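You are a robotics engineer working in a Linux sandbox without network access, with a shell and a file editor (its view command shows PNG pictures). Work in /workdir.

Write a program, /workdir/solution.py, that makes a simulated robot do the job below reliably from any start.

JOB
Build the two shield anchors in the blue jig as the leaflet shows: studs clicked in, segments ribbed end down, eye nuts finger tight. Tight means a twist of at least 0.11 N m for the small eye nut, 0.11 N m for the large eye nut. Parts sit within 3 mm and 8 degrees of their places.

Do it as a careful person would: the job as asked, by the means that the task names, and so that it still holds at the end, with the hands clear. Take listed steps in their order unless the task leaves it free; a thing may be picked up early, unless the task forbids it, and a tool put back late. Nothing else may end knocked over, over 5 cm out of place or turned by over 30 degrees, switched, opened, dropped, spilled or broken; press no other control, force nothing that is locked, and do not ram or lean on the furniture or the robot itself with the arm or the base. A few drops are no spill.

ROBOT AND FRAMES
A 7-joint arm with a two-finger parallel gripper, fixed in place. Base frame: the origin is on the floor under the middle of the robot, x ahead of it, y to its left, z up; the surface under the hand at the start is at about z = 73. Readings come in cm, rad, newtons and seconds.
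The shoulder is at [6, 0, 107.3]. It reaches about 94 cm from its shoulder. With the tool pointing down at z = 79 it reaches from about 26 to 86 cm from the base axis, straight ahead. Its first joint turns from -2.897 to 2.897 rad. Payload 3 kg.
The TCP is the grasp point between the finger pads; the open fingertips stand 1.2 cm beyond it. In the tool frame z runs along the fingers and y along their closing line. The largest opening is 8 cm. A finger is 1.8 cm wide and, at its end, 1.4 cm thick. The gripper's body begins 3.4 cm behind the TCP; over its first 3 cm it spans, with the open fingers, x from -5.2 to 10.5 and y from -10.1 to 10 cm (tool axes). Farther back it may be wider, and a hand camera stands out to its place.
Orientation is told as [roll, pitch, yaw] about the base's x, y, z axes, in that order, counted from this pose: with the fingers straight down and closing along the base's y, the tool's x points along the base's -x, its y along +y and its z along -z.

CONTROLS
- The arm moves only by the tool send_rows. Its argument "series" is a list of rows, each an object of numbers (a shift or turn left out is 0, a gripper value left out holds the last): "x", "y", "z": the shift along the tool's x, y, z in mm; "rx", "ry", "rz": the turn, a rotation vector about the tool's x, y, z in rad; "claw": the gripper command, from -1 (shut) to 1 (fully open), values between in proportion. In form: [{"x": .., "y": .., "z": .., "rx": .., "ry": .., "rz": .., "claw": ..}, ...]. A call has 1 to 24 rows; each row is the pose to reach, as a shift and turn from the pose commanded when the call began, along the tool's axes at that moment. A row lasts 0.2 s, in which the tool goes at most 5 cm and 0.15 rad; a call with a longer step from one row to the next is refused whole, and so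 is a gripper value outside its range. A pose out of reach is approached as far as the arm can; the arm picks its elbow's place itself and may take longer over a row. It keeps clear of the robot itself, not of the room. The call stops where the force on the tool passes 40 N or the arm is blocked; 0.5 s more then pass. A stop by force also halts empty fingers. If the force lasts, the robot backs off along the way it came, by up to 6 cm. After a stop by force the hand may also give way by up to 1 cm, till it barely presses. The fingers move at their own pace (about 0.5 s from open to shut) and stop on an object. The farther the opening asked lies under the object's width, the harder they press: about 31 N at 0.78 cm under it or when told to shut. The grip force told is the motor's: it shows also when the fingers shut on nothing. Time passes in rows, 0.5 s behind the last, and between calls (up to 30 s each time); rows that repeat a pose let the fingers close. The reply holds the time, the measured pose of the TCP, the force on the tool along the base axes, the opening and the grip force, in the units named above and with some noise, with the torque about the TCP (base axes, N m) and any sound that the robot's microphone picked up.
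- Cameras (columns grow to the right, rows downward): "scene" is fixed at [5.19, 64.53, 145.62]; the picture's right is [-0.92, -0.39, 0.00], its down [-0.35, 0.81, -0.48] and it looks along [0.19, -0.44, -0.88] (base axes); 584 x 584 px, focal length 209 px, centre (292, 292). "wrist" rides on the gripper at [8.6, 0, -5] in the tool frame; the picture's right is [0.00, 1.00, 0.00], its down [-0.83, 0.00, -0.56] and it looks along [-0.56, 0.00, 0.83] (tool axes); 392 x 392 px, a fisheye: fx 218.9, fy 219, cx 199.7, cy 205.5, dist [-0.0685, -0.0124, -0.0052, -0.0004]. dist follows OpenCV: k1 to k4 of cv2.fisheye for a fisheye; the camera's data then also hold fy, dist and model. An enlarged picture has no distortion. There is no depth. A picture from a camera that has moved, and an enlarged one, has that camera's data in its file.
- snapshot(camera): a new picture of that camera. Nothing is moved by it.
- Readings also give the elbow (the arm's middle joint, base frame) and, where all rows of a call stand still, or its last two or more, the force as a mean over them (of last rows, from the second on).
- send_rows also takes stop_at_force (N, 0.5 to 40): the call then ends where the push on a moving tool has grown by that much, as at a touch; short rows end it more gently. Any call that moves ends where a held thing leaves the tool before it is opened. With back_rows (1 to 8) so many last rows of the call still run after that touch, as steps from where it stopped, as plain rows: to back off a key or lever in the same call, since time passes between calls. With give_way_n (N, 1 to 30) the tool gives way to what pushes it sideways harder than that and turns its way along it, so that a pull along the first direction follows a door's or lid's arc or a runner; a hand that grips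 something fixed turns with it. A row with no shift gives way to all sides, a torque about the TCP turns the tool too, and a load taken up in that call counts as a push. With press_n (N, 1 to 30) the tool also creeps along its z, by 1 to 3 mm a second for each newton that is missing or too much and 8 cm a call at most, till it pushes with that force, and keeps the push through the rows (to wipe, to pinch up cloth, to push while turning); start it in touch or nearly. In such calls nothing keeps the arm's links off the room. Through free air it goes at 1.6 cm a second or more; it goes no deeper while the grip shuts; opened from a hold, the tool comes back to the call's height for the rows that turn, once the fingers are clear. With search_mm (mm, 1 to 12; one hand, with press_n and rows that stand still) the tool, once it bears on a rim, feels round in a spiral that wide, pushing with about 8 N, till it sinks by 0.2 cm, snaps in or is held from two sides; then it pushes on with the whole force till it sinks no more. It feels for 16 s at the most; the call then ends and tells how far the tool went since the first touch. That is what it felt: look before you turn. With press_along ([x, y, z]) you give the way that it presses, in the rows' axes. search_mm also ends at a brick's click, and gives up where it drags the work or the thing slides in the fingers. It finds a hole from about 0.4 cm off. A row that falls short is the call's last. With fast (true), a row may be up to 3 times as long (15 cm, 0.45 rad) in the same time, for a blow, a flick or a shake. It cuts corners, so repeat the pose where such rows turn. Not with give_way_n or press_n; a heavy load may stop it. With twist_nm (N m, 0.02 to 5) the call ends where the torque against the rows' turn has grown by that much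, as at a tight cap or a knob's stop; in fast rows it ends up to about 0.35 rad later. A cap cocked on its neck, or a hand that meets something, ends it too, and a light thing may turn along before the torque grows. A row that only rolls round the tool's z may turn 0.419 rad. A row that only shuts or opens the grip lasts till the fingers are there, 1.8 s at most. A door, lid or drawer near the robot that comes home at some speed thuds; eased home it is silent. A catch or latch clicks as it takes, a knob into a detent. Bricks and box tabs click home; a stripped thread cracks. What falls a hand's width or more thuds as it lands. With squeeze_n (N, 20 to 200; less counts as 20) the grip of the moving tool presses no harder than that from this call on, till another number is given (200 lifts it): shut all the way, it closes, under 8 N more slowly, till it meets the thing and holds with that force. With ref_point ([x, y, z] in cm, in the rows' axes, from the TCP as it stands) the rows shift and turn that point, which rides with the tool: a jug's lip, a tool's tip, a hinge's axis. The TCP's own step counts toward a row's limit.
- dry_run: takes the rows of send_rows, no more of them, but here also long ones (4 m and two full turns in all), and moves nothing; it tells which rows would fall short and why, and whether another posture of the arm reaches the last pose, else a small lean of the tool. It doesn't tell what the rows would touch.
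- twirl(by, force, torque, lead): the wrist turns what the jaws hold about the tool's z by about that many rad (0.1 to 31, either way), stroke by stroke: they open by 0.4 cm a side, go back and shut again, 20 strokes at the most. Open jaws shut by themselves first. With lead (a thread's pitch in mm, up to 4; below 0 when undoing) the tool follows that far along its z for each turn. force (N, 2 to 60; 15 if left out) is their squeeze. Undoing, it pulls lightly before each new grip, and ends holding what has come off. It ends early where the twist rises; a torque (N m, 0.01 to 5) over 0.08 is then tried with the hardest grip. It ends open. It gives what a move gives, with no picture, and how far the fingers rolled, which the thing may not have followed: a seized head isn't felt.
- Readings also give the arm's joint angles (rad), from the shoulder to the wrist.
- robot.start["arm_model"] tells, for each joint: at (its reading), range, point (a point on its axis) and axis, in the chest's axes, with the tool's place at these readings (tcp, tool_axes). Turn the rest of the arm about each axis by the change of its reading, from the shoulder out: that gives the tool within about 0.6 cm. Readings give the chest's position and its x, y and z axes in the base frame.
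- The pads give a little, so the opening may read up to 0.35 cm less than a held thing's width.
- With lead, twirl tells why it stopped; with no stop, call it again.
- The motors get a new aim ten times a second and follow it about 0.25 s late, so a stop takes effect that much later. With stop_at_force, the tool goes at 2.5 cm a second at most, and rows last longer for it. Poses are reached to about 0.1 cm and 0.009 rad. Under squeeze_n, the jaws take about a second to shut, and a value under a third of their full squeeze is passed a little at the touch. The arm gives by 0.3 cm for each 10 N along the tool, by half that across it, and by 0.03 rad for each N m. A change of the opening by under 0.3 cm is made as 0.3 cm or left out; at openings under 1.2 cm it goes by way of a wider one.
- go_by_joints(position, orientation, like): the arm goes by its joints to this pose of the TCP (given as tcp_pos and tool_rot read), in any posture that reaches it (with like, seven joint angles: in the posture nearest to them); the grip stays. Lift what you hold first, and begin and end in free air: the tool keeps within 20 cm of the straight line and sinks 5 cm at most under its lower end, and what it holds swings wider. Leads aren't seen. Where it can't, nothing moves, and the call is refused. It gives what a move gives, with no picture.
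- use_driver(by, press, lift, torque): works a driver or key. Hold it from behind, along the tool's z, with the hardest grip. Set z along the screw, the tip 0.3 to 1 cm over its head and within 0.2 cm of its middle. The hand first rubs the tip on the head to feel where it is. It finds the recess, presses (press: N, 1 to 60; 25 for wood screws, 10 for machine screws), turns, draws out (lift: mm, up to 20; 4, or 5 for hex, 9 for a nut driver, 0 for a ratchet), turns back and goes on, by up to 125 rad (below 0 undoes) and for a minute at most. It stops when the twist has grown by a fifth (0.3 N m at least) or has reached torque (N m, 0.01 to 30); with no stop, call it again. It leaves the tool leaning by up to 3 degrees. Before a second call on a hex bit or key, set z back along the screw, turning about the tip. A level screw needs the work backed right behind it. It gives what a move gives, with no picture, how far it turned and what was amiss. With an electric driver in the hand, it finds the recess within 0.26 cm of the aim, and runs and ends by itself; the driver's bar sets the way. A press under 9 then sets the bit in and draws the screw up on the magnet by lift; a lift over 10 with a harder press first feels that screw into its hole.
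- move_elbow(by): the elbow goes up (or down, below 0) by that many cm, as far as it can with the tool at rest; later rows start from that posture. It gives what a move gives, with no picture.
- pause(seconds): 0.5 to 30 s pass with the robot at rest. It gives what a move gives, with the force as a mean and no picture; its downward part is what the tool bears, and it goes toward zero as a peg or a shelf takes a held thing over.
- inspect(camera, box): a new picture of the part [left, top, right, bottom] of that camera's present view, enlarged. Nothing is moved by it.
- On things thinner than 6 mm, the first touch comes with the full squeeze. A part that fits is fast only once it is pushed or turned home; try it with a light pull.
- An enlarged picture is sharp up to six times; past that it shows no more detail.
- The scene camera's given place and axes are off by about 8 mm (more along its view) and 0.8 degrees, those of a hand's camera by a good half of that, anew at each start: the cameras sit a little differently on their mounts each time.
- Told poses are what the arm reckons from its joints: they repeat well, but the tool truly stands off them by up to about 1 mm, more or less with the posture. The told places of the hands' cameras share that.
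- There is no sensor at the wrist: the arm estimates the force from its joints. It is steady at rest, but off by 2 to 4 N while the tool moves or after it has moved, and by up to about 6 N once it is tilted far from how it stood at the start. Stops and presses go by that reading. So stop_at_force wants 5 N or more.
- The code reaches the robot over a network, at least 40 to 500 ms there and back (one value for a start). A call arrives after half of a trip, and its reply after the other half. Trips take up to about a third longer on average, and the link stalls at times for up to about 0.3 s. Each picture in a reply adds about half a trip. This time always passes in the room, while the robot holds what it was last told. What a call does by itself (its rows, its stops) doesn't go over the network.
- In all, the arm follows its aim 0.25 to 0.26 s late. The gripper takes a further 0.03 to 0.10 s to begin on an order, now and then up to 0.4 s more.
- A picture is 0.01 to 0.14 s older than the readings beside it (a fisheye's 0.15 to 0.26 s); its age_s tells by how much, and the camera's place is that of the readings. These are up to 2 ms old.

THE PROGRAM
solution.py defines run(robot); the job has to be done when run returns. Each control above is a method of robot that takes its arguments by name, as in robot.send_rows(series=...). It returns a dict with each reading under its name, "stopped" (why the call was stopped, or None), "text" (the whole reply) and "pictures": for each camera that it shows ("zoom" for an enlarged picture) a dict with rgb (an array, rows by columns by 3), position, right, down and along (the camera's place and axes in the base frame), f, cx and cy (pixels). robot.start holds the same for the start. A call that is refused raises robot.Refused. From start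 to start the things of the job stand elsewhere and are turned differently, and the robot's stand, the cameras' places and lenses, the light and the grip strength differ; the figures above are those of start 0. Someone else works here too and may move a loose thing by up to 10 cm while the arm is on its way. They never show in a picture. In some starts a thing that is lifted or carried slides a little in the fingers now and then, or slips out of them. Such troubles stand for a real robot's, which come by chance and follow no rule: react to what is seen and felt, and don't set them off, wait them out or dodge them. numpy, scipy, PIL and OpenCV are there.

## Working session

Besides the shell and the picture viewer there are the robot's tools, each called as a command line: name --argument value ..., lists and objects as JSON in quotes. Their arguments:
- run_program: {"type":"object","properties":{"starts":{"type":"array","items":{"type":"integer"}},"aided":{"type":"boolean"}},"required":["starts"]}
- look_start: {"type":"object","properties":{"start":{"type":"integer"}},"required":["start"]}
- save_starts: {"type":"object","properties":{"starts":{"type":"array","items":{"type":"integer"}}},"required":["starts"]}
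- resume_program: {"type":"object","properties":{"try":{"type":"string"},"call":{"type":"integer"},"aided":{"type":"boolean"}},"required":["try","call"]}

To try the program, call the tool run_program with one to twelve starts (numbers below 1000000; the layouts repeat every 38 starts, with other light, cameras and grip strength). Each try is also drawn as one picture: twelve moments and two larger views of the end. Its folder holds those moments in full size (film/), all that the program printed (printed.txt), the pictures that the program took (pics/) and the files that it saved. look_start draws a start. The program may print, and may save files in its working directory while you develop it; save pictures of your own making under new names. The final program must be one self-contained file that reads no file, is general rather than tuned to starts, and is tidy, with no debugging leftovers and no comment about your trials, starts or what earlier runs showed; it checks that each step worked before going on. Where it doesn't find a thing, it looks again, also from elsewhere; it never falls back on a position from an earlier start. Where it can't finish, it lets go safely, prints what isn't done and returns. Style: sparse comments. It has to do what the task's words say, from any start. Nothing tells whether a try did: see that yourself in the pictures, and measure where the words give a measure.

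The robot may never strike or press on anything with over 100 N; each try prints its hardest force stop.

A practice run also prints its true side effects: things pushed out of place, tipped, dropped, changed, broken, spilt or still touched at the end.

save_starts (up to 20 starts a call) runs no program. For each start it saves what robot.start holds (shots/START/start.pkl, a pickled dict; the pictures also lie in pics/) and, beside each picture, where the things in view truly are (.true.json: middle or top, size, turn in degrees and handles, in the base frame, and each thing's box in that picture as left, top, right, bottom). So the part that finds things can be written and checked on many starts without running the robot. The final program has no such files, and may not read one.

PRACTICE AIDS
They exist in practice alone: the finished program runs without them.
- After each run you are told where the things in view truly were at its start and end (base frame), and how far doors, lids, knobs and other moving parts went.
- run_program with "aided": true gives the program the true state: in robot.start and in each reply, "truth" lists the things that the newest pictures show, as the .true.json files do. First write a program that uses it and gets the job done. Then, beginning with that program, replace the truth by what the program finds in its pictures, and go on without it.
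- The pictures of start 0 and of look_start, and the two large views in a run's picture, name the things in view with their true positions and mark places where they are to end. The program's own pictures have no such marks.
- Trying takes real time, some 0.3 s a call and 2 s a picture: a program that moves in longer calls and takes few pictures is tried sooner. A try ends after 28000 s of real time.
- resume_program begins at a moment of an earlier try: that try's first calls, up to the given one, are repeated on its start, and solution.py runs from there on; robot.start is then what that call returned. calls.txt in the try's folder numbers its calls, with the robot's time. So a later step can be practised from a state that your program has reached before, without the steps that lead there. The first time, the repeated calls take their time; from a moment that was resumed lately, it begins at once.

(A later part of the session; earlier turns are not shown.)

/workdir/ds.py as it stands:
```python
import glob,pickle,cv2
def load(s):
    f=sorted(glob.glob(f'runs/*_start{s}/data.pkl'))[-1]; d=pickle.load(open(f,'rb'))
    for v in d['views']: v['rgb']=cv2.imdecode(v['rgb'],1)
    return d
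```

```bash
cd /workdir && cat runs/040_start7/printed.txt | head -24; tail -40 runs/040_start7/log.txt | cut -c1-200; sed -n 5760,5840p runs/040_start7/texts.txt | cut -c1-260; ls runs/040_start7/film runs/040_start7/pics | tail -40; cat src/b_models.py
```

```text
large segment up 1.0 open 0 moved 4.2 of 5.0 [-3.9  1.6 -0. ] 211
small eye nut up 0.0 open 0 moved 1.6 of 5.0 [ 0.5  1.6 -0. ] 287
large eye nut up 0.0 open 0 moved 39.7 of 5.0 [-39.5  -8.4 -73. ] 307
large band up 0.0 open 0 moved -7.0 of 5.0 [ 5.  -4.9  0. ] 335
small band up -0.0 open 0 moved 0.1 of 5.0 [0.  0.1 0. ] 379
small ferrule up -0.0 open 0 moved 3.3 of 5.0 [-2.9  1.4  0. ] 435
large ferrule up -0.0 open 0 moved 3.2 of 5.0 [ 2.4 -2.1  0. ] 511
replan
small washer up 0.0 open 0 moved 3.9 of 5.0 [ 0.3 -3.9 -0. ] 744
the small segment slipped out
Traceback (most recent call last):
  File "solution.py", line 2311, in run
    B.set_down(T); B.scout.search_near(b.loose.pop().middle); test(b.loose[-1])
    ~~~~~~~~~~^^^
  File "solution.py", line 2195, in <lambda>
    old=getattr(cls,name); setattr(cls,name,lambda *a,**k:f(old,*a,**k))
                                                          ~^^^^^^^^^^^^
  File "solution.py", line 2255, in _
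    def _(old,self,t): log('  SETDOWN'); return old(self,t)
                                                ~~~^^^^^^^^
  File "solution.py", line 1771, in set_down
    target = self.carry(targets)
  File "solution.py", line 1708, in carry
    bench.travel(station.hover, station.q)
[370]   review 0.70 0.70 [-0.01 -0.02  0.  ] err[-0.01 -0.02 -0.04] tilt 0/0
[423] collect: missing ['large eye nut'] cpu 113 settles 114 wrong [] [('small band', 0.89, [25.9, 30.1, 73.5], 0)]
[423]   SHOVE small ferrule [-7.9 -7.   0.6] [-4.6 -1.9 -0. ] 0 top cost 0.0
[426]   review 0.47 0.70 [ 0.03 -0.09  0.  ] err[-0.02 -0.03 -0.02] tilt 0/0
[499] collect: missing ['large eye nut'] cpu 151 settles 148 wrong [] [('small ferrule', 0.86, [36.3, 35.7, 73.6], 0)]
[499]   SHOVE large ferrule [  6.5 -10.8   0.6] [5. 0. 0.] 0 top cost 0.0
[502]   review 0.47 0.71 [-0.01 -0.    0.  ] err[-0.   -0.07 -0.02] tilt 0/0
[563] collect: missing ['large eye nut'] cpu 185 settles 177 wrong [] [('large ferrule', 0.84, [49.2, 19.2, 73.6], 0)]
[563] pick small stud [-22.7   8.1   6.4] cost 1.5 open 3.6 low 0 lean 45
[567]   review 0.69 0.70 [-0.03  0.   -0.04] err[-0.04  0.01  0.01] tilt 0/0
[569]   review 0.71 0.74 [0.02 0.05 0.01] err[-0.02  0.06  0.01] tilt 0/0
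[573]   review 0.62 0.72 [ 0.   -0.03  0.04] err[-0.02  0.03  0.05] tilt 0/0
[577]   held w1.55 0.59 (wide 0.64) [-0.    0.   -0.01] [-0.  1.  0.] err[ 0.    0.04 -0.  ] tilt 1/0
[577]   SETDOWN
[580]   held w1.55 0.67 (wide 0.68) [-0.02  0.01 -0.  ] [ 0.  0. -0.] err[-0.07  0.02  0.02] tilt 93/92
[582]   held w1.55 0.69 (wide 0.69) [-0.01  0.    0.  ] [-0.  0.  0.] err[-0.05 -0.   -0.02] tilt 93/91
[585]   lower 0.28 from [-0.   -0.06  0.76] to [ 0.02 -0.03] [-1. -1.  3.] stopped in row 5: the force on the tool changed by ['heard: thud']
[674] collect: missing ['large eye nut'] cpu 242 settles 238 wrong [] [('small stud', 0.76, [25.1, 49.4, 74.9], 92)]
[674]   SHOVE small stud [-28.7  -6.3   1.9] [ 4.6 -1.9 -0. ] 0 top cost 0.0
[677]   review 0.59 0.63 [-0.05 -0.06  0.31] err[-0.02 -0.11  0.3 ] tilt 96/92
[677] pick small washer [-22.6   0.2   1.8] cost 0.0 open 6.0 low 0 lean 0
[680]   review 0.79 0.79 [-0.   -0.03  0.  ] err[ 0.01 -0.03  0.  ] tilt 0/0
[682]   review 0.83 0.84 [ 0.04 -0.01  0.  ] err[ 0.05 -0.04  0.  ] tilt 0/0
[686]   review 0.84 0.87 [ 0.01 -0.01 -0.  ] err[ 0.06 -0.05  0.  ] tilt 0/0
[690]   held w3.91 0.80 (wide 0.80) [-0.02  0.01 -0.04] [ 0. -1. -0.] err[-0.02 -0.02  0.03] tilt 1/0
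[690]   SETDOWN
[692]   held w3.91 0.83 (wide 0.83) [-0. -0. -0.] [0. 0. 0.] err[-0.07 -0.02  0.02] tilt 0/1
[694]   held w3.91 0.82 (wide 0.82) [ 0. -0. -0.] [-0.  0. -0.] err[-0.05 -0.02 -0.  ] tilt 0/1
[697]   lower 0.59 from [ 0.02 -0.07  0.81] to [0.11 0.01] [ 0. -1.  1.] stopped in row 5: the force on the tool changed by ['heard: thud']
[732] collect: missing ['large eye nut'] cpu 257 settles 244 wrong [] [('small washer', 0.9, [73.5, -8.6, 73.1], 0)]
[732]   SHOVE small washer [ 46.5 -13.1   0.1] [ 3.5 -3.5 -0. ] 0 top cost 0.0
[735]   review 0.76 0.67 [0.05 0.04 0.  ] err[ 0.03 -0.03  0.  ] tilt 0/0
[772] collect: missing ['large eye nut'] cpu 270 settles 252 wrong [] [('small washer', 0.86, [73.8, -12.6, 73.1], 0)]
[772] pick small segment [-28.7   7.8   4.6] cost 3.6 open 3.5 low 0 lean 75
[776]   review 0.53 0.75 [ 0.01 -0.04 -0.03] err[ 0.01 -0.06 -0.  ] tilt 0/0
[778]   review 0.53 0.74 [ 0.02  0.01 -0.  ] err[ 0.03 -0.05 -0.  ] tilt 0/0
[782]   review 0.72 0.76 [0.01 0.03 0.04] err[ 0.04 -0.03  0.04] tilt 0/0
[786]   held w2.18 0.75 (wide 0.76) [0.   0.02 0.03] [ 0. -1. -0.] err[-0.03 -0.    0.03] tilt 1/0
[786]   SETDOWN
[787] RECOVER the small segment slipped out
chest position: [-0.0, -0.02, 107.3]
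chest axes: [[1.0, 0.0, 0.0], [0.0, 1.0, 0.0], [0.0, 0.0, 1.0]]
# 839 go_by_joints {'position': [19.096800384715188, 51.411175312355525, 93.34281940621386], 'orientation': [0.0, 0.0, 1.9138988044362941], 'like': [1.3271579792807355, 0.1436002374929485, -0.005984464638663066, 2.2754719051134185, 0.0014094674666251992, 0.722
t: 1540.3
tcp_pos: [19.03, 51.35, 93.33]
tool_rot: [0.0, -0.002, 1.915]
wrist_force: [0.4, 1.0, 0.6]
moment: [-0.13, 0.15, -0.11]
gripper_width: 8.01
grip_force: 0.1
joint angles: [1.288, 0.141, 0.033, 2.279, -0.005, 0.719, -0.588]
elbow: [9.21, 12.2, 137.39]
chest position: [-0.0, -0.02, 107.3]
chest axes: [[1.0, 0.0, 0.0], [0.0, 1.0, 0.0], [0.0, 0.0, 1.0]]
# 841 go_by_joints {'position': [11.80220065911082, 52.81583580978075, 93.34275739380473], 'orientation': [0.0, 0.0, 0.8667012532396964], 'like': [1.4725210563539497, 0.14557366788012888, -0.011342841992074183, 2.2727148683706933, 0.002601065211817912, 0.72320
t: 1543.6
tcp_pos: [11.76, 52.76, 93.34]
tool_rot: [0.002, -0.001, 0.868]
wrist_force: [0.8, -0.6, 0.5]
moment: [0.0, 0.07, -0.12]
gripper_width: 8.01
grip_force: 0.0
joint angles: [1.419, 0.143, 0.042, 2.276, -0.01, 0.719, 0.6]
elbow: [7.61, 12.58, 137.41]
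chest position: [-0.0, -0.02, 107.3]
chest axes: [[1.0, 0.0, 0.0], [0.0, 1.0, 0.0], [0.0, 0.0, 1.0]]
# 843 go_by_joints {'position': [22.914293541909387, 65.72549627696569, 93.29391105157877], 'orientation': [0.0, 0.0, 0.739718033573476], 'like': [1.3319465234629069, 0.5388642735003213, -0.015366600699289783, 1.6685012451861323, 0.00995761650793729, 0.9341957
t: 1547.5
tcp_pos: [20.1, 63.38, 93.67]
tool_rot: [-0.002, 0.009, 0.783]
wrist_force: [-2.4, -4.6, 2.9]
moment: [0.12, 0.05, 0.03]
gripper_width: 7.97
grip_force: 0.0
joint angles: [1.34, 0.452, 0.012, 1.796, -0.003, 0.901, 0.571]
elbow: [10.81, 20.69, 132.1]
chest position: [-0.0, -0.03, 107.3]
chest axes: [[1.0, 0.0, 0.0001], [0.0, 1.0, 0.0002], [-0.0001, -0.0002, 1.0]]
stops so far: 1, the hardest at 97 N
stopped: the force on the tool passed its limit at 97 N (the readings are from after the stop); the commanded pose is now the measured one
# 844 send_rows {'rows': 2, 'last': {'x': 0.454, 'y': -0.101, 'z': -50.411, 'rx': 0.0, 'ry': 0.0, 'rz': 0.0}} 
t: 1548.8
tcp_pos: [20.06, 63.4, 98.61]
tool_rot: [-0.005, 0.011, 0.777]
wrist_force: [0.4, 0.0, -0.7]
moment: [-0.07, 0.04, -0.13]
gripper_width: 8.01
grip_force: 0.0
joint angles: [1.335, 0.391, 0.019, 1.756, -0.007, 1.007, 0.579]
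elbow: [10.39, 19.2, 133.4]
joints allow a turn about the tool's z of: [1.571, -4.712]
chest position: [-0.0, -0.01, 107.3]
chest axes: [[1.0, 0.0, 0.0], [0.0, 1.0, -0.0001], [0.0, 0.0001, 1.0]]
stops so far: 1, the hardest at 97 N
# 845 go_by_joints {'position': [22.914293541909387, 65.72549627696569, 93.29391105157877], 'orientation': [0.0, 0.0, 0.739718033573476], 'like': [1.3319465234629069, 0.5388642735003213, -0.015366600699289783, 1.6685012451861323, 0.00995761650793729, 0.9341957
t: 1550.2
tcp_pos: [21.45, 64.63, 96.26]
tool_rot: [0.0, 0.014, 0.761]
wrist_force: [-1.1, -2.7, 4.1]
moment: [0.08, 0.01, -0.16]
gripper_width: 7.97
grip_force: 0.0
joint angles: [1.319, 0.464, 0.017, 1.705, 0.0, 0.984, 0.574]
elbow: [11.21, 20.9, 131.89]
chest position: [-0.0, -0.04, 107.3]
chest axes: [[1.0, 0.0, 0.0], [0.0, 1.0, 0.0002], [0.0, -0.0002, 1.0]]
stops so far: 2, the hardest at 112 N
stopped: the force on the tool passed its limit at 112 N (the readings are from after the stop); the commanded pose is now the measured one
862_zoom.json
862_zoom.png
864_zoom.json
864_zoom.png
866_zoom.json
866_zoom.png
868_zoom.json
868_zoom.png
870_zoom.json
870_zoom.png
872_zoom.json
872_zoom.png
874_zoom.json
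874_zoom.png
876_zoom.json
876_zoom.png
878_zoom.json
878_zoom.png
880_zoom.json
880_zoom.png
882_zoom.json
882_zoom.png
884_zoom.json
884_zoom.png
886_zoom.json
886_zoom.png
888_zoom.json
888_zoom.png
890_zoom.json
890_zoom.png
892_zoom.json
892_zoom.png
896_zoom.json
896_zoom.png
898_zoom.json
898_zoom.png
900_zoom.json
900_zoom.png
903_zoom.json
903_zoom.png


# ---------------------------------------------------------------- the things of the job

TABLE_Z = 73.0
BENCH_X, BENCH_Y = (-44, 58), (-25, 36)
CHEST_CORNER = (BENCH_X[0] - 2.5, 1, 22)
CUP_X = (-6.5, 6.5)
CUP_TOP = 4.9
PLATE_TOP = 1.3
BOARD_TOP = 0.9
PEG_SHOULDER = 1.7
RACK_TOP = 2.7
SLOTS_X = (-3.5, 1.5, -8.5)
SEGMENT_HALF = 54 * DEG
SIZES = ("small", "large")
ROUND = ("stud", "band", "ferrule", "washer")


def make_parts(size):
    r = (0.8, 1.0)[size]
    tall, long = (10.8, 12.3)[size], (7.4, 8.6)[size]
    inner, outer = r + 0.04, 1.5 * r + 0.22

    def part(kind, finish, solids, **dims):
        return Shape(kind, solids, size=size, finish=finish, name=f"{SIZES[size]} {kind}", **dims)

    def ring(kind, finish, hole, rim, height, bevel):
        profile = [(hole, bevel, 1), (rim, bevel, 1), (rim, height - bevel, 1), (hole, height - bevel, 1)]
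        if kind == "ferrule":
            profile[:1] = [(hole, height - 0.3, 1), (rim - 0.14, height - 0.3, 0), (rim - 0.14, bevel, 1)]
        return part(kind, finish, [Lathe(profile)], rim=rim, height=height)

    foot, neck, plain = ((1.17, 1.08, 7.22), (1.44, 1.31, 8.88))[size]
    stud = Lathe([(0, 0, 0), (foot, 0, 1), (neck, 1.58, 1), (r - 0.04, 1.58, 0), (r - 0.04, plain, 1),
                  (r, plain + 0.12, 0), (r, tall - 0.2, 0), (r - 0.14, tall, 2), (0, tall, 0)])
    ribs = [(outer, z, 0.5) for z in (0.95, 1.57, 2.19)]
    segment = Lathe([(inner + 0.2, 0, 1), (outer, 0, 1), *ribs, (outer, 3.25, 0), (outer + 0.16, 3.45, 0),
                     (outer + 0.16, 3.65, 1), (outer, 3.65, 0), (outer, long - 0.62, 0.6),
                     (outer - 0.22, long, 1.5), (inner, long, 1.5), (inner, 0.8, 0)], SEGMENT_HALF)
    collar = Lathe([(r, 0.04, 1), (2.2 * r, 0.04, 1), (2.2 * r, 1.6 * r - 0.04, 1), (r, 1.6 * r - 0.04, 1)])
    parts = [part("stud", "bronze", [stud], rim=r, height=tall),
             part("segment", "bronze", [segment], rim=outer, height=long, inner=inner),
             ring("band", "black", outer + 0.05, outer + 0.21, 1.0, 0.03),
             ring("ferrule", "steel", r + 0.055, outer + 0.19, 1.2, 0.01),
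             ring("washer", "bronze", r + 0.05, outer + 0.58, 0.3, 0.04),
             part("eye nut", "bronze", [collar, Hoop(2.9 * r, 0.8 * r, 3.56 * r, 2.3)], rim=2.2 * r,
                  height=7.26 * r, unit=r, pitch=r / 4)]
    return {p.kind: p for p in parts}


def make_jig():
    solids = [Box((-11, -4, 0), (11, 4, PLATE_TOP)), *[Box((x, -1.2, 0), (x + 2.3, 1.2, 0.6)) for x in (-13.3, 11)]]
    for x, r in zip(CUP_X, (2.3, 2.6)):
        solids.append(Lathe([(r - 0.86, PLATE_TOP, 0), (r, PLATE_TOP, 1), (r, CUP_TOP, 1), (r - 0.7, CUP_TOP, 1),
                             (r - 0.86, CUP_TOP - 0.14, 1)], at=(x, 0, 0), step=0.35))
    bolt = [(0, 0.6, 0), (0.5, 0.6, 0), (0.5, 1.0, 1), (0, 1.0, 0)]
    return Shape("jig", solids + [Lathe(bolt, at=(x, 0, 0)) for x in (-12.3, 12.3)])


def make_board(size):
    block, rack, ends, r = ((2.2, 1.3, 1.9, 0.6), (2.5, 1.4, 2.25, 0.8))[size]
    peg = [(0, BOARD_TOP, 0), (r + 0.5, BOARD_TOP, 0), (r + 0.5, PEG_SHOULDER, 0), (r, PEG_SHOULDER, 0), (r, 2.2, 1),
           (0, 2.2, 0)]
    return Shape("board", [Box((-11.5, -11, 0), (11.5, 11, BOARD_TOP)),
                           Box((-8.5 - ends, 8 - rack, BOARD_TOP), (1.5 + ends, 8 + rack, RACK_TOP)),
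                           Box((7.5 - block, 8 - block, BOARD_TOP), (7.5 + block, 8 + block, RACK_TOP)),
                           Lathe(peg, at=(7, 0, 0))])


class Drawing(Shape):
    """A shape that is recognised by the given lines alone."""

    def __init__(self, kind, solids, lines, step):
        super().__init__(kind, solids)
        self.lines = join([line_samples(a, b, step) for a, b in lines])

    def edges(self, eye):
        return self.lines


def finger_edges(opening):
    lines = [((0.88, 0.96, -0.45), (0.88, 0.96, 0.85)), ((0.8, 0.84, -0.53), (-0.8, 0.84, -0.53)),
             ((-0.88, 0.1, -0.53), (-0.88, 0.75, -0.53)), ((0.88, 0.1, 1.01), (0.88, 0.85, 1.01)),
             ((0.88, 0.88, -0.6), (0.88, 1.6, -1.7))] + opening / 2 * EY
    return Drawing("fingers", [Box((-1, -1, -1), (1, 1, 1))], [*lines, *lines * (1, -1, 1)], 0.07)


def make_leaflet():
    """It is drawn lying in its xy plane, with the middle of its lower edge at the origin."""
    lines = [((x, 0.8, 0), (x, 27, 0)) for x in (-21, -20.2, -6.73, 6.73, 20.2, 21)]
    lines += [((-20.2, y, 0), (20.2, y, 0)) for y in (0, 0.8, 9.55, 18.3, 27.05, 30.1)]
    return Drawing("leaflet", [Box((-21, 0, -0.3), (21, 30.1, 0))], lines, 1.5)


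def make_chest():
    """The chest of drawers beside the table, from the near corner of its top."""
    lines = [((0, 0, 0), (-25, 0, 0)), ((0, 0, 0), (0, 25, 0))]
    return Drawing("chest", [Box((-30, 0, -20), (0, 42, 0)), Box((-30, 8, 0), (-4, 42, 40))], lines, 1.0)


class Hand(Shape):
    """The fingers at an opening, and the gripper's body, as boxes in the tool frame."""
    BODY = [Box((-2.1, -10.3, -6.5), (2.1, 10.3, -3.4)), Box((-3.0, -10.3, -12.3), (3.0, 10.3, -6.0)),
            Box((-5.3, -1.7, -8.2), (0, 1.7, -4.1)), Box((6.8, -1.8, -8.4), (10.7, 1.8, -4.3)),
            Box((0, -1, -9.8), (8, 1, -6.5)), Box((-4.5, -8.8, -15.6), (4.5, 4.5, -10.3))]
    FINGER = [((-0.9, 0, -0.6), (0.9, 1.45, 1.2)), ((-1.0, 0.8, -1.4), (1.0, 2.15, -0.55)),
              ((-1.05, 1.3, -3.4), (1.05, 2.65, -1.4))]

    def __init__(self, opening):
        ends = [(np.array(box) + opening / 2 * EY) * (1, side, 1) for box in self.FINGER for side in (1, -1)]
        self.kind, self.solids = "hand", [Box(x.min(0), x.max(0)) for x in ends]
        self.middle, self.reach = np.array([0, 0, -1.0]), opening / 2 + 3.6

    def points(self):
        return np.concatenate([box.surface(0.4 if k < 2 else 0.8) for k, box in enumerate(self.solids)])


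PARTS = [make_parts(size) for size in (0, 1)]
BOARDS = [make_board(size) for size in (0, 1)]
JIG = make_jig()
LEAFLET = make_leaflet()
CHEST = make_chest()


def seats(frame, shape):
    """The poses in which a part sits in its place in the jig."""
    top = 3.0 + PARTS[shape.size]["segment"].height
    height = {"stud": 1.4, "segment": 3.0, "band": 6.65, "ferrule": top - 1.0, "washer": top + 0.2,
              "eye nut": top + 0.5}[shape.kind]
    seat = frame @ Pose((CUP_X[shape.size], 0, height), rot(90 * DEG * EZ))
    return [seat @ turn for turn in spins(3 if shape.kind == "segment" else 24)]
```

View /workdir/runs/040_start7/film.png

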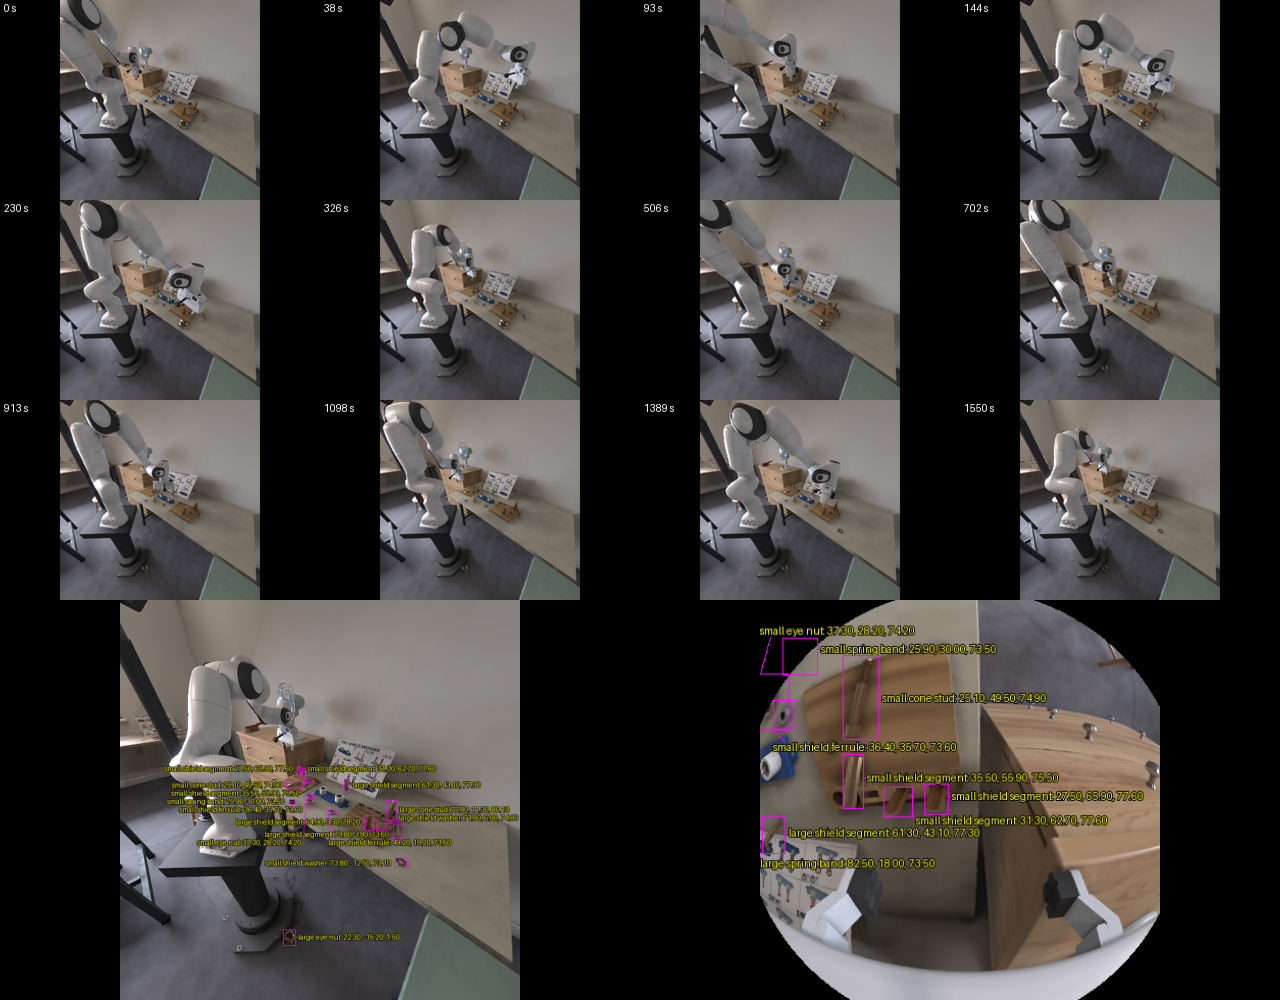

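```bash
cd /workdir && cat off.py; cat t9.py; sed -n '/def find_chest/,/^def find_l/p;/def find_leaflet/,/^def /p' src/f_find.py; head -12 runs/040_start7/log.txt | cut -c1-250; ls runs/040_start7/d | head
```

```text
from lib import *
import json,glob
from mont import mont
def pic(run,n,mount):
    f=glob.glob(f'runs/{run}/pics/{n:03d}_zoom.json')[0]; d=json.load(open(f)); d['rgb']=cv2.imread(f[:-4]+'png')[...,::-1].copy(); return Picture(d,mount)
def show(ims,cols=4,size=None): cv2.imwrite('tmp/a.png',mont(ims,cols,size))
from ds import load
def old(s):
    d=load(s); m,J,M=[Pose(*x) for x in pickle.load(open('tmp/cal2.pkl','rb'))[s]]; P={}
    for v in d['views']:
        p=Picture(v,m); p.fingers=Body(Hand(v['w']),p.told@M.inv()); P.setdefault(v['tag'],[]).append(p)
    return P,J,truth_bodies(d['truth'])
def plane(p,F,xr,yr,ppc,tick=5):
    X,Y=np.meshgrid(np.arange(xr[0],xr[1],1/ppc),np.arange(yr[1],yr[0],-1/ppc)); im=p.sample(p.rgb[...,::-1].copy(),p.pixels(F(np.dstack([X,Y,0*X]))))
    for x in np.arange(np.ceil(xr[0]/tick)*tick,xr[1],tick): c=int((x-xr[0])*ppc); im[::6,c]=(0,255,0); cv2.putText(im,'%g'%x,(c,10),0,.35,(0,255,255))
    for y in np.arange(np.floor(yr[1]/tick)*tick,yr[0],-tick): c=int((yr[1]-y)*ppc); im[c,::6]=(0,255,0); cv2.putText(im,'%g'%y,(0,c),0,.35,(0,255,255))
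    return im
def unpack(L):
    S=lambda k,z:{'jig':JIG,'leaflet':LEAFLET,'chest':CHEST}.get(k) or (BOARDS[z] if k=='board' else PARTS[z][k])
    return [Body(S(k,z),Pose(p,R),s) for k,z,p,R,s in L]
class Run:
    def __init__(s,name,k=0):
        s.name=name; d=s.d=pickle.load(open(sorted(glob.glob(f'runs/{name}/survey*.pkl'))[k],'rb'))
        s.fixed=unpack(d['fixed']); s.loose=unpack(d['loose']); s.built=unpack(d.get('built',[])); s.J=s.fixed[0].pose; s.T=truth_bodies(d['truth'] or []); s.mount=Pose(*d['mount']); s.tm=Pose(*d['tm']); s.looks={l['n']:l for l in d['looks']}
        s.start=pickle.load(open(f"shots/{int(name.split('start')[1])%38}/start.pkl",'rb')); s.kin=Kinematics(s.start)
    def pic(s,n):
        p=pic(s.name,sorted(int(os.path.basename(f).split('_')[0]) for f in glob.glob(f'runs/{s.name}/pics/*zoom.json'))[list(s.looks).index(n)],s.mount); p.fingers=Body(Hand(s.looks[n]['w'] if n in s.looks else 8),p.told@s.tm.inv()); p.n=n; return p
    def tiles(s):
        ns=[n for n,l in s.looks.items() if l['r']==15]; return [s.pic(n) for n in ns if n<ns[0]+40]
from t6 import *
def why(b,part,fit=False):
    P=b.planner; C=collections.Counter()
    for g in grasps(part.shape):
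        for turn in spins(24 if part.shape.kind in ROUND else 1):
            pose=part.pose@turn@g.pose
            if not(pose.z[2]<.1 and abs(pose.R[2,1])<.6): continue
            d=min(P.relief.depths(pose(Hand(g.width+gap).points))[0].max()+.1 for gap in(2,1.2,.8))
            if d>g.slack: C['finger']+=1; continue
            pose=pose.shifted(max(d,0)*EZ)
            if not np.isfinite(P.palm_costs([pose])[0]): C['palm']+=1; continue
            q,s=b.kin.postures([pose])
            if not np.isfinite(s[0]): C['reach']+=1; continue
            if not P.links_clear(q)[0]: C['links']+=1; continue
            C['ok' if P.station([pose],Hand(8).points) else 'hover']+=1
    return dict(C)
def top(b,part,s):
    R=b.planner.relief; H=R.heights[0].reshape(R.size); c=np.int32(R.frame.local(part.middle)[:2]/R.CELL); H=np.pad(H,130)[c[0]:c[0]+260,c[1]:c[1]+260].T[::-1]
    im=cv2.applyColorMap(np.uint8(np.clip(np.sqrt(H/22),0,1)*255),cv2.COLORMAP_JET); d=unit(b.frame.R.T@(b.kin.shoulder-part.middle)*[1,1,0])
    cv2.line(im,tuple(np.int32(130+d[:2]*[60,-60]).tolist()),tuple(np.int32(130+d[:2]*[120,-120]).tolist()),(255,255,255)); cv2.putText(im,str(s),(3,14),0,.5,(255,255,255)); return im
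if __name__=='__main__':
  ims=[]
  for s in map(int,sys.argv[1:]):
    J,T,kin,fixed=world(s); a=A(); a.kin=kin; b=Bench(a); b.frame=J; b.fixed=fixed; b.loose=T; B=Dry(b); B.out=[]
    B.scout.find_furniture=B.scout.find_jig=B.scout.complete=lambda:0; B.recover=lambda e:(b.loose.append(b.refuted[-1]),(_ for _ in ()).throw(Stuck(e.args[0]))); m=[x.name for x in b.missing()]
    for S in b.missing().elements(): b.loose.append(Body(S,lay_downs(S)[0][0].shifted(next(b.planner.free_spots(1)))))
    try: B.build()
    except Stuck as e:
        p=[x for x in b.loose if x.shape.name in str(e)][0]; print(s,m,p.shape.name,round(angle_between(p.pose.z,EZ)/DEG),why(b,p),flush=True); ims.append(top(b,p,s))
  show(ims,5)
def bench(name,k=-1):
    R=Run(name,k); a=A(); a.kin=R.kin; b=Bench(a); b.frame=R.J; b.fixed=R.fixed; b.loose=R.loose; b.built=R.built; return R,b
def find_leaflet(frame, pictures):
    guesses = [Body(LEAFLET, frame @ Pose((0, 22, 0.7), rot(yaw * DEG * EZ) @ rot(60 * DEG * EX)))
               for yaw in range(-21, 22, 3)]
    return search(guesses, pictures, grid((20, 10, 0), 0.5) @ frame.R.T, (1, 1, 0.2, 0.02, 0.01, 0.05), axes=frame.R)


def find_chest(frame, pictures):
def find_chest(frame, pictures):
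    guess = Body(CHEST, frame @ Pose(CHEST_CORNER))
    return search([guess], pictures, grid((2, 3, 1), 0.25) @ frame.R.T, (1, 1, 0.3, 0.002, 0.002, 0.01))


def home_places(boards, shape):
    """Where a part stands in its holder."""
    places = {"stud": [(7.5, 8, BOARD_TOP)], "washer": [(7, 0, PEG_SHOULDER)],
              "segment": [(x, 8.1 - shape.middle[0], BOARD_TOP) for x in SLOTS_X]}
    return [boards[shape.size].pose @ Pose(p, rot(90 * DEG * EZ)) for p in places.get(shape.kind, [])]


def resting(shape, R):
    return Pose((*-(R @ shape.middle)[:2], -(shape.points @ R[2]).min()), R)


def rests(shape, oddness):
    """The usual (0), overturned (1) or propped up (2) poses of a part on the ground, its middle over the origin."""
    ways = {"stud": ([], [(0, 0), (92.5, 0)], [(72, 0), (112, 0)]),
            "segment": ([(0, 0)], [(90, 90), (88, -90)], [(66, 90), (66, -90), (114, 90), (114, -90), (90, -50), (90, -130)]),
            "band": ([(0, 0)], [(90, 0), (30, 0)], [(15, 0), (45, 0), (65, 0)]),
            "ferrule": ([(0, 0)], [(180, 0), (90, 0), (30, 0)], [(55, 0), (75, 0), (120, 0), (150, 0)]),
            "washer": ([(0, 0)], [(20, 0)], [(10, 0), (35, 0), (55, 0)]),
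            "eye nut": ([(106, 0)], [(0, 0), (122, 0)], [(70, 0), (90, 0), (106, 22), (106, -22), (20, 0)])}
    for tilt, roll in ways[shape.kind][oddness]:
        count = 36 if shape.height > 7.3 and tilt else 20 if tilt or shape.kind not in ROUND else 1
        for turn in spins(count):
            yield resting(shape, turn.R @ rot(tilt * DEG * EX) @ rot(roll * DEG * EZ))


def lay_downs(shape):
    """Sets of poses in which a part can be put down, the handiest first."""
    ways = {"stud": [[0 * EY], [92.5 * EY, -92.5 * EY]], "segment": [[0 * EY], [-90 * EY, 88 * EY]],
            "eye nut": [[106 * EX, -106 * EX], [0 * EX]], "ferrule": [[0 * EY], [103 * EY, -103 * EY], [180 * EY]]}
    return [[resting(shape, turn.R @ rot(tilt * DEG)) for tilt in tilts for turn in spins(12)]
            for tilts in ways.get(shape.kind, [[0 * EY]])]


def ground(fixed, points):
    """The points moved onto the table, or onto the plate or rack that is there."""
    cells = np.c_[points[:, :2], np.full(len(points), fixed[0].pose.p[2])]
    heights = np.zeros(len(cells))
    for body, height in itertools.product(fixed[:3], (BOARD_TOP, PLATE_TOP, PEG_SHOULDER, RACK_TOP)):
        heights[body.distance(cells + (height - 0.25) * EZ) < 0] = height
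    return cells + heights[:, None] * EZ


def levelled(body, fixed):
    """A body that is nearly level, and nearly on the ground, is taken to be quite so."""
    pose = body.pose
    for up in (pose.z, -pose.z, *[pose.R[:, 0]] * (body.shape.kind == "segment")):
        if up[2] > np.cos(6 * DEG):
            pose = pose.turned(turn_onto(up, EZ), body.middle)
    points = pose(body.shape.points)
    gap = np.min(points[:, 2] - ground(fixed, points)[:, 2])
    lift = -gap if abs(gap) < 0.3 else max(fixed[0].pose.p[2] - points[:, 2].min(), 0)
    return Body(body.shape, pose.shifted(lift * EZ), body.score)


def centred(held, gripped):
    """A body in the tool frame as the fingers square it up when they close on its point gripped."""
    pose = held.pose
    if held.shape.kind in ROUND:
        pose = pose @ Pose(R=rot(np.arctan2(-pose.R[1, 0], pose.R[1, 1]) * EZ))
    if held.shape.kind != "eye nut" or abs(pose.R[1, 0]) < 0.7:
        across = pose.R[:, np.abs(pose.R[1]).argmax()]
        pose = pose.turned(turn_onto(across, across * EY), pose(gripped))
    return Body(held.shape, pose.shifted(-pose(gripped) * EY))


def rest_variants(body):
    """The body, and the ways in which it may be propped up on an edge."""
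    if body.shape.kind in ("stud", "segment"):
        if body.pose.z[2] > 0.9:
            return [body.turned(a * DEG * EZ) for a in ((0, -12, 12) if body.shape.kind == "segment" else (0,))]
        across = unit(np.cross(body.pose.z, EZ))
        return [Body(body.shape, body.pose.shifted(abs(tilt) / 25 * EZ)).turned((tilt * across + yaw * EZ) * DEG)
                for tilt in (0, -9, 9, -18, 18) for yaw in (0, -4, 4, -8, 8)]
    tilt = (14 if body.shape.kind == "eye nut" else 22) * DEG
    return [body] + [body.turned(tilt * heading(a)) for a in np.arange(8) * np.pi / 4]


def lookalikes(body):
    """The body turned in the ways that leave much the same outline."""
    if body.shape.kind == "eye nut":
        eye = body.pose(3.56 * body.shape.unit * EZ)
        return [body.turned(a * DEG * body.pose.R[:, 1], eye) for a in range(-45, 46, 10)]
    if body.shape.kind == "ferrule":
        return [body.turned(np.pi * body.pose.R[:, 0])]
    if body.shape.kind == "segment":
        return [body.turned(np.pi * axis) for axis in body.pose.R.T[:1 if body.pose.z[2] > 0.9 else 3]]
    return []


def rest_spread(body):
    standing = body.shape.kind in ("stud", "segment") and body.pose.z[2] > 0.99
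    return (0.4, 0.4, 0.06, 0.012, 0.012, 0.3) if standing else (0.4, 0.4, 0.2, 0.15, 0.15, 0.2)


def busy_places(pictures, cells, limit):
    """Places on the ground where something seems to lie, the plainest first."""
    logs = np.ma.array([np.ma.log(picture.clutter(cells + EZ) + 0.02) for picture in pictures])
    busy = np.ma.exp(logs.mean(0)).filled(0)
    left = busy.copy()
    while left.max() > limit:
        peak = cells[np.unravel_index(left.argmax(), left.shape)]
        centre = cells[(norm(cells - peak) < 5.5) & (left > limit)].mean(0)
        centre = centre if norm(centre - peak) < 3 else peak
        left[norm(cells - centre) < 4.5] = 0
        yield centre


def sightings(shape, oddness, pictures, cells, count):
    """Rough poses on the ground cells at which the pictures suggest the part."""
    poses = list(rests(shape, oddness))
    votes, seen = np.zeros((len(poses), len(cells))), np.full((len(poses), len(cells)), 20.0)
    for picture in pictures:
        shown = np.flatnonzero(picture.shows(cells, -10))
        if len(shown):
            centre = cells[shown].mean(0)
            for k, pose in enumerate(poses):
                points, tangents = thin(*shape.edges(pose.local(picture.pose.p - centre)), 50)
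                more = picture.votes(pose(points) + centre, tangents @ pose.R.T, cells[shown] - centre, 0.2)
                votes[k, shown] += more[0]
                seen[k, shown] += more[1]
    scores = votes / seen
    for _ in range(count * bool(poses)):
        k, cell = np.unravel_index(scores.argmax(), scores.shape)
        yield Body(shape, poses[k].shifted(cells[cell]), scores[k, cell])
        alike = [norm(rotvec(pose.R @ poses[k].R.T)) < 1.6 for pose in poses]
        scores[np.ix_(alike, norm(cells - cells[cell]) < 2)] = 0


def settle(guess, pictures, others):
    """The best fit near a rough pose, or near one that looks like it."""
    def refine(body):
        spread = rest_spread(body)
        body = search(rest_variants(body), pictures, grid((0.45, 0.45, 3 * spread[2]), 0.15), spread, others, keep=2)
        return best_of([body, fit(body, pictures, spread, others)])

    found = refine(guess)
    rivals = [slide(rival, pictures, grid((0.3, 0.3, 0.3), 0.15), 0.1, others)
              for rival in lookalikes(found) if 0.3 < found.score < 0.75]
    rivals = map(refine, sorted(rivals, key=lambda rival: -rival.score)[:2])
    return max([found, *rivals], key=lambda body: body.score + 0.03 * (body is found))


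def looks_right(body, pictures, others, table_warmth):
    colours = [colour for colour in (picture.colour(body, others) for picture in pictures) if colour]
    brightness, warmth = np.mean(colours or [(0, 0)], 0) - (0, table_warmth)
    return {"bronze": warmth > 0.1, "black": brightness < -0.3 and -0.7 < warmth < 0.3,
            "steel": brightness > -0.45 and -0.7 < warmth < 0.3}[body.shape.finish]


def overlap(part, other):
    """Whether a part claims the room of another body."""
    if norm(part.middle - other.middle) > part.shape.reach + other.shape.reach:
        return False
    if other.shape.kind not in PARTS[0]:
        return np.mean(other.distance(part.points + 0.2 * EZ) < -0.1) > 0.05
    return norm(part.middle - other.middle) < 1 or max(np.mean(part.distance(other.points) < 0.05),
                                                       np.mean(other.distance(part.points) < 0.05)) > 0.1
[198] fixed [('board', [-29.6, -0.3, 0.0], 0.62), ('board', [28.0, -4.0, 0.1], 0.71), ('chest', [-46.4, 0.9, 22.4], 0.84), ('leaflet', [-0.6, 19.0, 0.8], 0.82)]
[198] collect: missing [] cpu 42 settles 47 wrong [] 
[198]   SHOVE large segment [46.2  1.8  0.7] [-4.6 -1.9 -0. ] 0 top cost 1.0
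[202]   review 0.53 0.76 [-0.01 -0.03  0.  ] err[-0.09 -0.07  0.02] tilt 90/90
[275] collect: missing [] cpu 56 settles 60 wrong [] [('large segment', 0.85, [64.9, 5.2, 78.2], 0), ('large segment', 0.85, [61.3, 43.1, 77.3], 0), ('large segment', 0.76, [79.8, 3.8, 73.6], 90)]
[275]   SHOVE small eye nut [ -4.3 -14.2   1.2] [-3.5  3.5  0. ] 0 top cost 0.0
[278]   review 0.62 0.60 [-0.08  0.02  0.01] err[-0.07 -0.    0.03] tilt 106/106
[295] collect: missing [] cpu 58 settles 61 wrong [] [('small eye nut', 0.86, [37.2, 28.2, 74.2], 106)]
[295]   SHOVE large eye nut [ 37.  -20.1   1.5] [-1.9 -4.6 -0. ] 0 top cost 0.0
[298]   review 0.68 0.71 [-0.07  0.02  0.04] err[-0.08  0.03  0.08] tilt 107/106
[323] collect: missing ['large eye nut'] cpu 67 settles 70 wrong [] []
[323]   SHOVE large band [27.1 12.   0.5] [-5. -0. -0.] 0 top cost 0.0
0202_001_rev.png
0278_002_rev.png
0298_003_rev.png
0326_004_rev.png
0370_005_rev.png
0426_006_rev.png
0502_007_rev.png
0567_008_rev.png
0569_009_rev.png
0573_010_rev.png
```

```bash
cd /workdir && cat src/y.py src/xdev.py src/zres.py
```

```text
def pack(bs): return [(b.shape.kind,getattr(b.shape,'size',BOARDS.index(b.shape) if b.shape in BOARDS else None),b.pose.p,b.pose.R,b.score) for b in bs]
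def hook(cls,name):
    def deco(f):
        old=getattr(cls,name); setattr(cls,name,lambda *a,**k:f(old,*a,**k))
    return deco
def vs(b):
    T=[t for t in truth_bodies(DEBUG['truth'] or []) if t.shape is b.shape]
    if not T: return ''
    t=min(T,key=lambda t:norm(t.middle-b.middle)); return f"err{(b.middle-t.middle).round(2)} tilt {angle_between(b.pose.z,EZ)/DEG:.0f}/{angle_between(t.pose.z,EZ)/DEG:.0f}"
@hook(Arm,'look')
def _(old,self,c,r):
    p=old(self,c,r); DEBUG.setdefault('looks',[]).append(dict(n=DEBUG['n'],c=c,r=r,w=self.opening)); p.n=DEBUG['n']; DEBUG['pic']=p; return p
_lr=looks_right
def looks_right(body,pictures,others,w):
    ok=_lr(body,pictures,others,w); c=[c for c in (p.colour(body,others) for p in pictures) if c]; s=''
    if DEBUG['T']:
        tr=min(DEBUG['T'],key=lambda t:norm(t.middle-body.middle)); d=norm(tr.middle-body.middle); s=('TRUE' if tr.shape is body.shape and d<.4 else 'false '+tr.shape.name)+' %.2f'%d
    with open('cands.txt','a') as f: print([p.n for p in pictures],body.shape.name,'%.2f vote %.2f'%(body.score,getattr(body,'vote',0)),(np.mean(c,0)-[0,w]).round(2) if c else '',ok,s,body.middle.round(1),file=f)
    return ok
_settle=settle
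def settle(g,*a):
    b=_settle(g,*a); b.vote=g.score; DEBUG['settles']=DEBUG.get('settles',0)+1; return b
_search=search
def search(*a,**k):
    DEBUG['found']=_search(*a,**k); return DEBUG['found']
@hook(Scout,'collect')
def _(old,self,*a):
    b=self.bench; m=b.missing(); old(self,*a); a=self.arm
    if len(m)>11: log('fixed',[(x.shape.kind,b.frame.local(x.pose.p).round(1).tolist(),round(float(x.score),2)) for x in b.fixed[1:]])
    log('collect: missing',[k.name for k in b.missing()],'cpu',round(time.process_time()),'settles',DEBUG.get('settles'),'wrong',[(x.shape.name,round(float(x.score),2)) for x in b.loose if DEBUG['T'] and len(m)>11 and not any(t.shape is x.shape and norm(t.middle-x.middle)<.5 for t in DEBUG['T'])],[(x.shape.name,round(float(x.score),2),x.middle.round(1).tolist(),round(angle_between(x.pose.z,EZ)/DEG)) for x in b.loose if m[x.shape]] if len(m)<4 else '')
    pickle.dump(dict(truth=a.robot.start.get('truth'),fixed=pack(b.fixed),loose=pack(b.loose),built=pack(b.built),mount=(a.mount.p,a.mount.R),warmth=self.warmth,tm=(a.told_mount.p,a.told_mount.R),looks=DEBUG['looks']),open(f"survey_{DEBUG['n']:04d}.pkl",'wb'))
@hook(Handler,'review')
def _(old,self,part,pictures):
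    try: b=old(self,part,pictures); log('  review %.2f %.2f'%(DEBUG['found'].score,b.score),(b.middle-part.middle).round(2),vs(b)); dump('rev',pictures[-1],[b]); return b
    except Lost: log('  review LOST %.2f'%DEBUG['found'].score,vs(part)); dump('lost',pictures[-1],[DEBUG['found']]); raise
@hook(Handler,'seize')
def _(old,self,plan):
    log('pick',plan.part.shape.name,self.bench.frame.local(plan.part.middle).round(1),'cost %.1f open %.1f low %d lean %.0f'%(plan.cost,plan.opening,plan.low,angle_between(plan.station.pose.z,-EZ)/DEG)); r=old(self,plan)
    if not r: log('  REPLAN')
    return r
@hook(Handler,'check_held')
def _(old,self):
    h=self.bench.held; old(self); g=self.bench.held; b=Body(g.shape,DEBUG['pic'].fingers.pose@g.pose,g.score)
    log('  held w%.2f %.2f (wide %.2f)'%(self.arm.opening,g.score*(g is not h),DEBUG['found'].score),(g.middle-h.middle).round(2),(rotvec(g.pose.R@h.pose.R.T)/DEG).round(),vs(b)); dump('held',DEBUG['pic'],[b])
for nm in('lower','press'):
    @hook(Handler,nm)
    def _(old,self,*a,**k):
        e=self.bench.frame.R.T@(self.arm.tool(self.bench.held.pose.p)-a[0].p); h=old(self,*a,**k); log('  '+old.__name__,'%.2f'%h,'from',e.round(2),'to',(self.bench.frame.R.T@(self.arm.tool(self.bench.held.pose.p)-a[0].p))[:2].round(2),self.arm.force.round(),(self.arm.reply['stopped'] or '')[:50],self.arm.sounds[-1:]); return h
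@hook(Builder,'confirm')
def _(old,self,part):
    r=old(self,part); b=DEBUG['found']; log('  confirm',r,'%.2f'%b.score,self.bench.frame.local(b.pose.p).round(2),vs(b)); dump('conf',DEBUG['pic'],[b],self.bench.around(b.middle)); return r
@hook(Builder,'see_nut')
def _(old,self,nut):
    try: return old(self,nut)
    finally: b=DEBUG['found']; log('  nut %.2f'%b.score,self.bench.frame.local(b.pose.p).round(2),vs(b)); dump('nut',DEBUG['pic'],[b])
@hook(Builder,'roll')
def _(old,self,*a,**k):
    q=self.arm.q[6]; r=old(self,*a,**k)
    if 'twist_nm' in k: log('  roll %.2f of %.2f'%(self.arm.q[6]-q,a[0]),'w',self.arm.opening,'M',self.arm.reply['moment'][2],self.arm.force.round(),(self.arm.reply['stopped'] or '')[:50])
    return r
@hook(Builder,'recover')
def _(old,self,loss): log('RECOVER',loss.args[0]); return old(self,loss)
@hook(Handler,'set_down')
def _(old,self,t): log('  SETDOWN'); return old(self,t)
@hook(Handler,'drag')
def _(old,self,t): log('  DRAG',t); return old(self,t)
@hook(Builder,'sunk')
def _(old,self,t,h):
    r=old(self,t,h); log('  sunk',r,'%.2f'%(self.height_over(t)-h),(self.bench.frame.R.T@self.slant()).round(2)); return r
@hook(Builder,'mount')
def _(old,self,shape):
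    b=self.bench; a=self.arm
    pickle.dump(dict(truth=DEBUG['truth'],fixed=pack(b.fixed),loose=pack(b.loose),built=pack(b.built),mount=(a.mount.p,a.mount.R),warmth=self.scout.warmth,tm=(a.told_mount.p,a.told_mount.R),looks=DEBUG.get('looks',[])),open(f"survey_{DEBUG['n']:04d}m.pkl",'wb'))
    return old(self,shape)
@hook(Builder,'build')
def _(old,self):
    try: old(self)
    except Exception:
        import traceback; log('EXC',traceback.format_exc()[-1500:]); raise
@hook(Builder,'lodged')
def _(old,self,shape):
    global search
    s0=search
    def s1(g,pics,*a,**k):
        b=s0(g,pics,*a,**k); log('  lodged',shape.name,'%.2f'%b.score,self.bench.frame.local(b.pose.p).round(2),vs(b)); dump('lodged',pics[-1],[b]); return b
    search=s1
    try: return old(self,shape)
    finally: search=s0
@hook(Builder,'gauge')
def _(old,self,stud):
    r=old(self,stud); log('  gauge',r,self.bench.built[-1].pose.p-stud.pose.p if r else ''); return r
@hook(Handler,'shove')
def _(old,self,p): log('  SHOVE',p.part.shape.name,self.bench.frame.local(p.part.middle).round(1),(self.bench.frame.R.T@p.way).round(1),p.opening,'top'*p.on_top,'cost %.1f'%p.station.cost); return old(self,p)
_run=run
def run(robot):
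    import resource
    t0=time.time(); robot=Dev(robot); DEBUG['T']=truth_bodies(robot.start.get('truth') or []); _run(robot)
    print('real',round(time.time()-t0),'cpu',round(time.process_time()),'MB',resource.getrusage(0).ru_maxrss//1024)

# ---- development harness
import pickle,time,os,sys
np.set_printoptions(precision=3,suppress=True,linewidth=200)
DEBUG={'n':0,'truth':None,'k':0}
def log(*a):
    with open('log.txt','a') as f: print(f"[{DEBUG['n']}]",*a,file=f)
class Dev:
    def __init__(s,robot):
        s.r=robot; s.start=robot.start; s.Refused=robot.Refused; DEBUG['truth']=robot.start.get('truth')
    def __getattr__(s,name):
        def f(**a):
            DEBUG['n']+=1
            r=getattr(s.r,name)(**a)
            if r.get('truth'): DEBUG['truth']=r['truth']
            if name not in('inspect','snapshot'):
                with open('texts.txt','a') as o:
                    b={k:v for k,v in a.items() if k!='series'}
                    if 'series' in a: b['rows']=len(a['series']); b['last']={k:round(v,3) for k,v in a['series'][-1].items()}
                    print('#',DEBUG['n'],name,b,'\n'+r['text'],file=o)
            return r
        return f
def draw(p,bodies,edges=False,others=(),z=1,text=''):
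    im=cv2.resize(p.rgb[...,::-1].copy(),None,fx=z,fy=z,interpolation=cv2.INTER_CUBIC)
    if edges: im[p.gaps.min(0)==0]=(255,0,0)
    for b in bodies:
        P,T=p.outline(b,[o for o in others if o is not b])
        for u in np.round((p.pixels(P[p.shows(P)])+.5)*z-.5).astype(int): im[u[1],u[0]]=(0,255,0)
    im=im[::-1,::-1].copy(); cv2.putText(im,text,(3,14),0,.45,(0,255,255),1); return im
def dump(tag,p,bodies,others=()):
    os.makedirs('d',exist_ok=True); DEBUG['k']+=1
    cv2.imwrite(f"d/{DEBUG['n']:04d}_{DEBUG['k']:03d}_{tag}.png",draw(p,bodies,others=others,text=f"{DEBUG['n']} {tag} "+' '.join('%.2f'%b.score for b in bodies[:3])))
KINDS={'shield segment':'segment','spring band':'band','shield ferrule':'ferrule','shield washer':'washer','cone stud':'stud','eye nut':'eye nut'}
def truth_bodies(T):
    out=[]
    for t in T:
        sz,_,k=t['name'].partition(' ')
        if k not in KINDS: continue
        s=PARTS[SIZES.index(sz)][KINDS[k]]
        R=rot(t['yaw']*DEG*EZ)@rot(t['tilt']*DEG*EX)
        if s.kind=='segment': R=R@rot(np.pi/2*EZ)
        out.append(Body(s,Pose(np.array(t['centre'])-R@s.middle,R)))
    return out
def brief(r):
    skip=('t:','tcp_pos','tool_rot','wrist_force','moment','gripper_width','grip_force','joint','elbow','chest')
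    return f"p{np.array(r['tcp_pos'])} F{np.round(r['wrist_force'],1)} M{np.round(r['moment'],2)} w{r['gripper_width']} g{r['grip_force']} | "+' / '.join(l for l in r['text'].split('\n') if l and not l.startswith(skip))
def restore(robot,name,k=-1):
    import glob
    d=pickle.load(open(sorted(glob.glob(f'/workdir/runs/{name}/survey*.pkl'))[k],'rb'))
    now=robot.start; robot=Dev(robot); robot.start=pickle.load(open(f"/workdir/shots/{int(name.split('start')[1])%38}/start.pkl",'rb'))
    a=Arm(robot); a.read(now); a.aim=a.tool; a.mount=Pose(*d['mount']); a.told_mount=Pose(*d['tm']); a.looks=100
    S=lambda k,z:{'jig':JIG,'leaflet':LEAFLET,'chest':CHEST}.get(k) or (BOARDS[z] if k=='board' else PARTS[z][k])
    un=lambda L:[Body(S(k,z),Pose(p,R),s) for k,z,p,R,s in L]
    b=Bench(a); b.fixed=un(d['fixed']); b.loose=un(d['loose']); b.built=un(d['built']); b.frame=b.fixed[0].pose
    B=Builder(b); B.scout.boards=b.fixed[1:3]; B.scout.warmth=d.get('warmth',0); DEBUG['T']=[]
    return B,b,a
```

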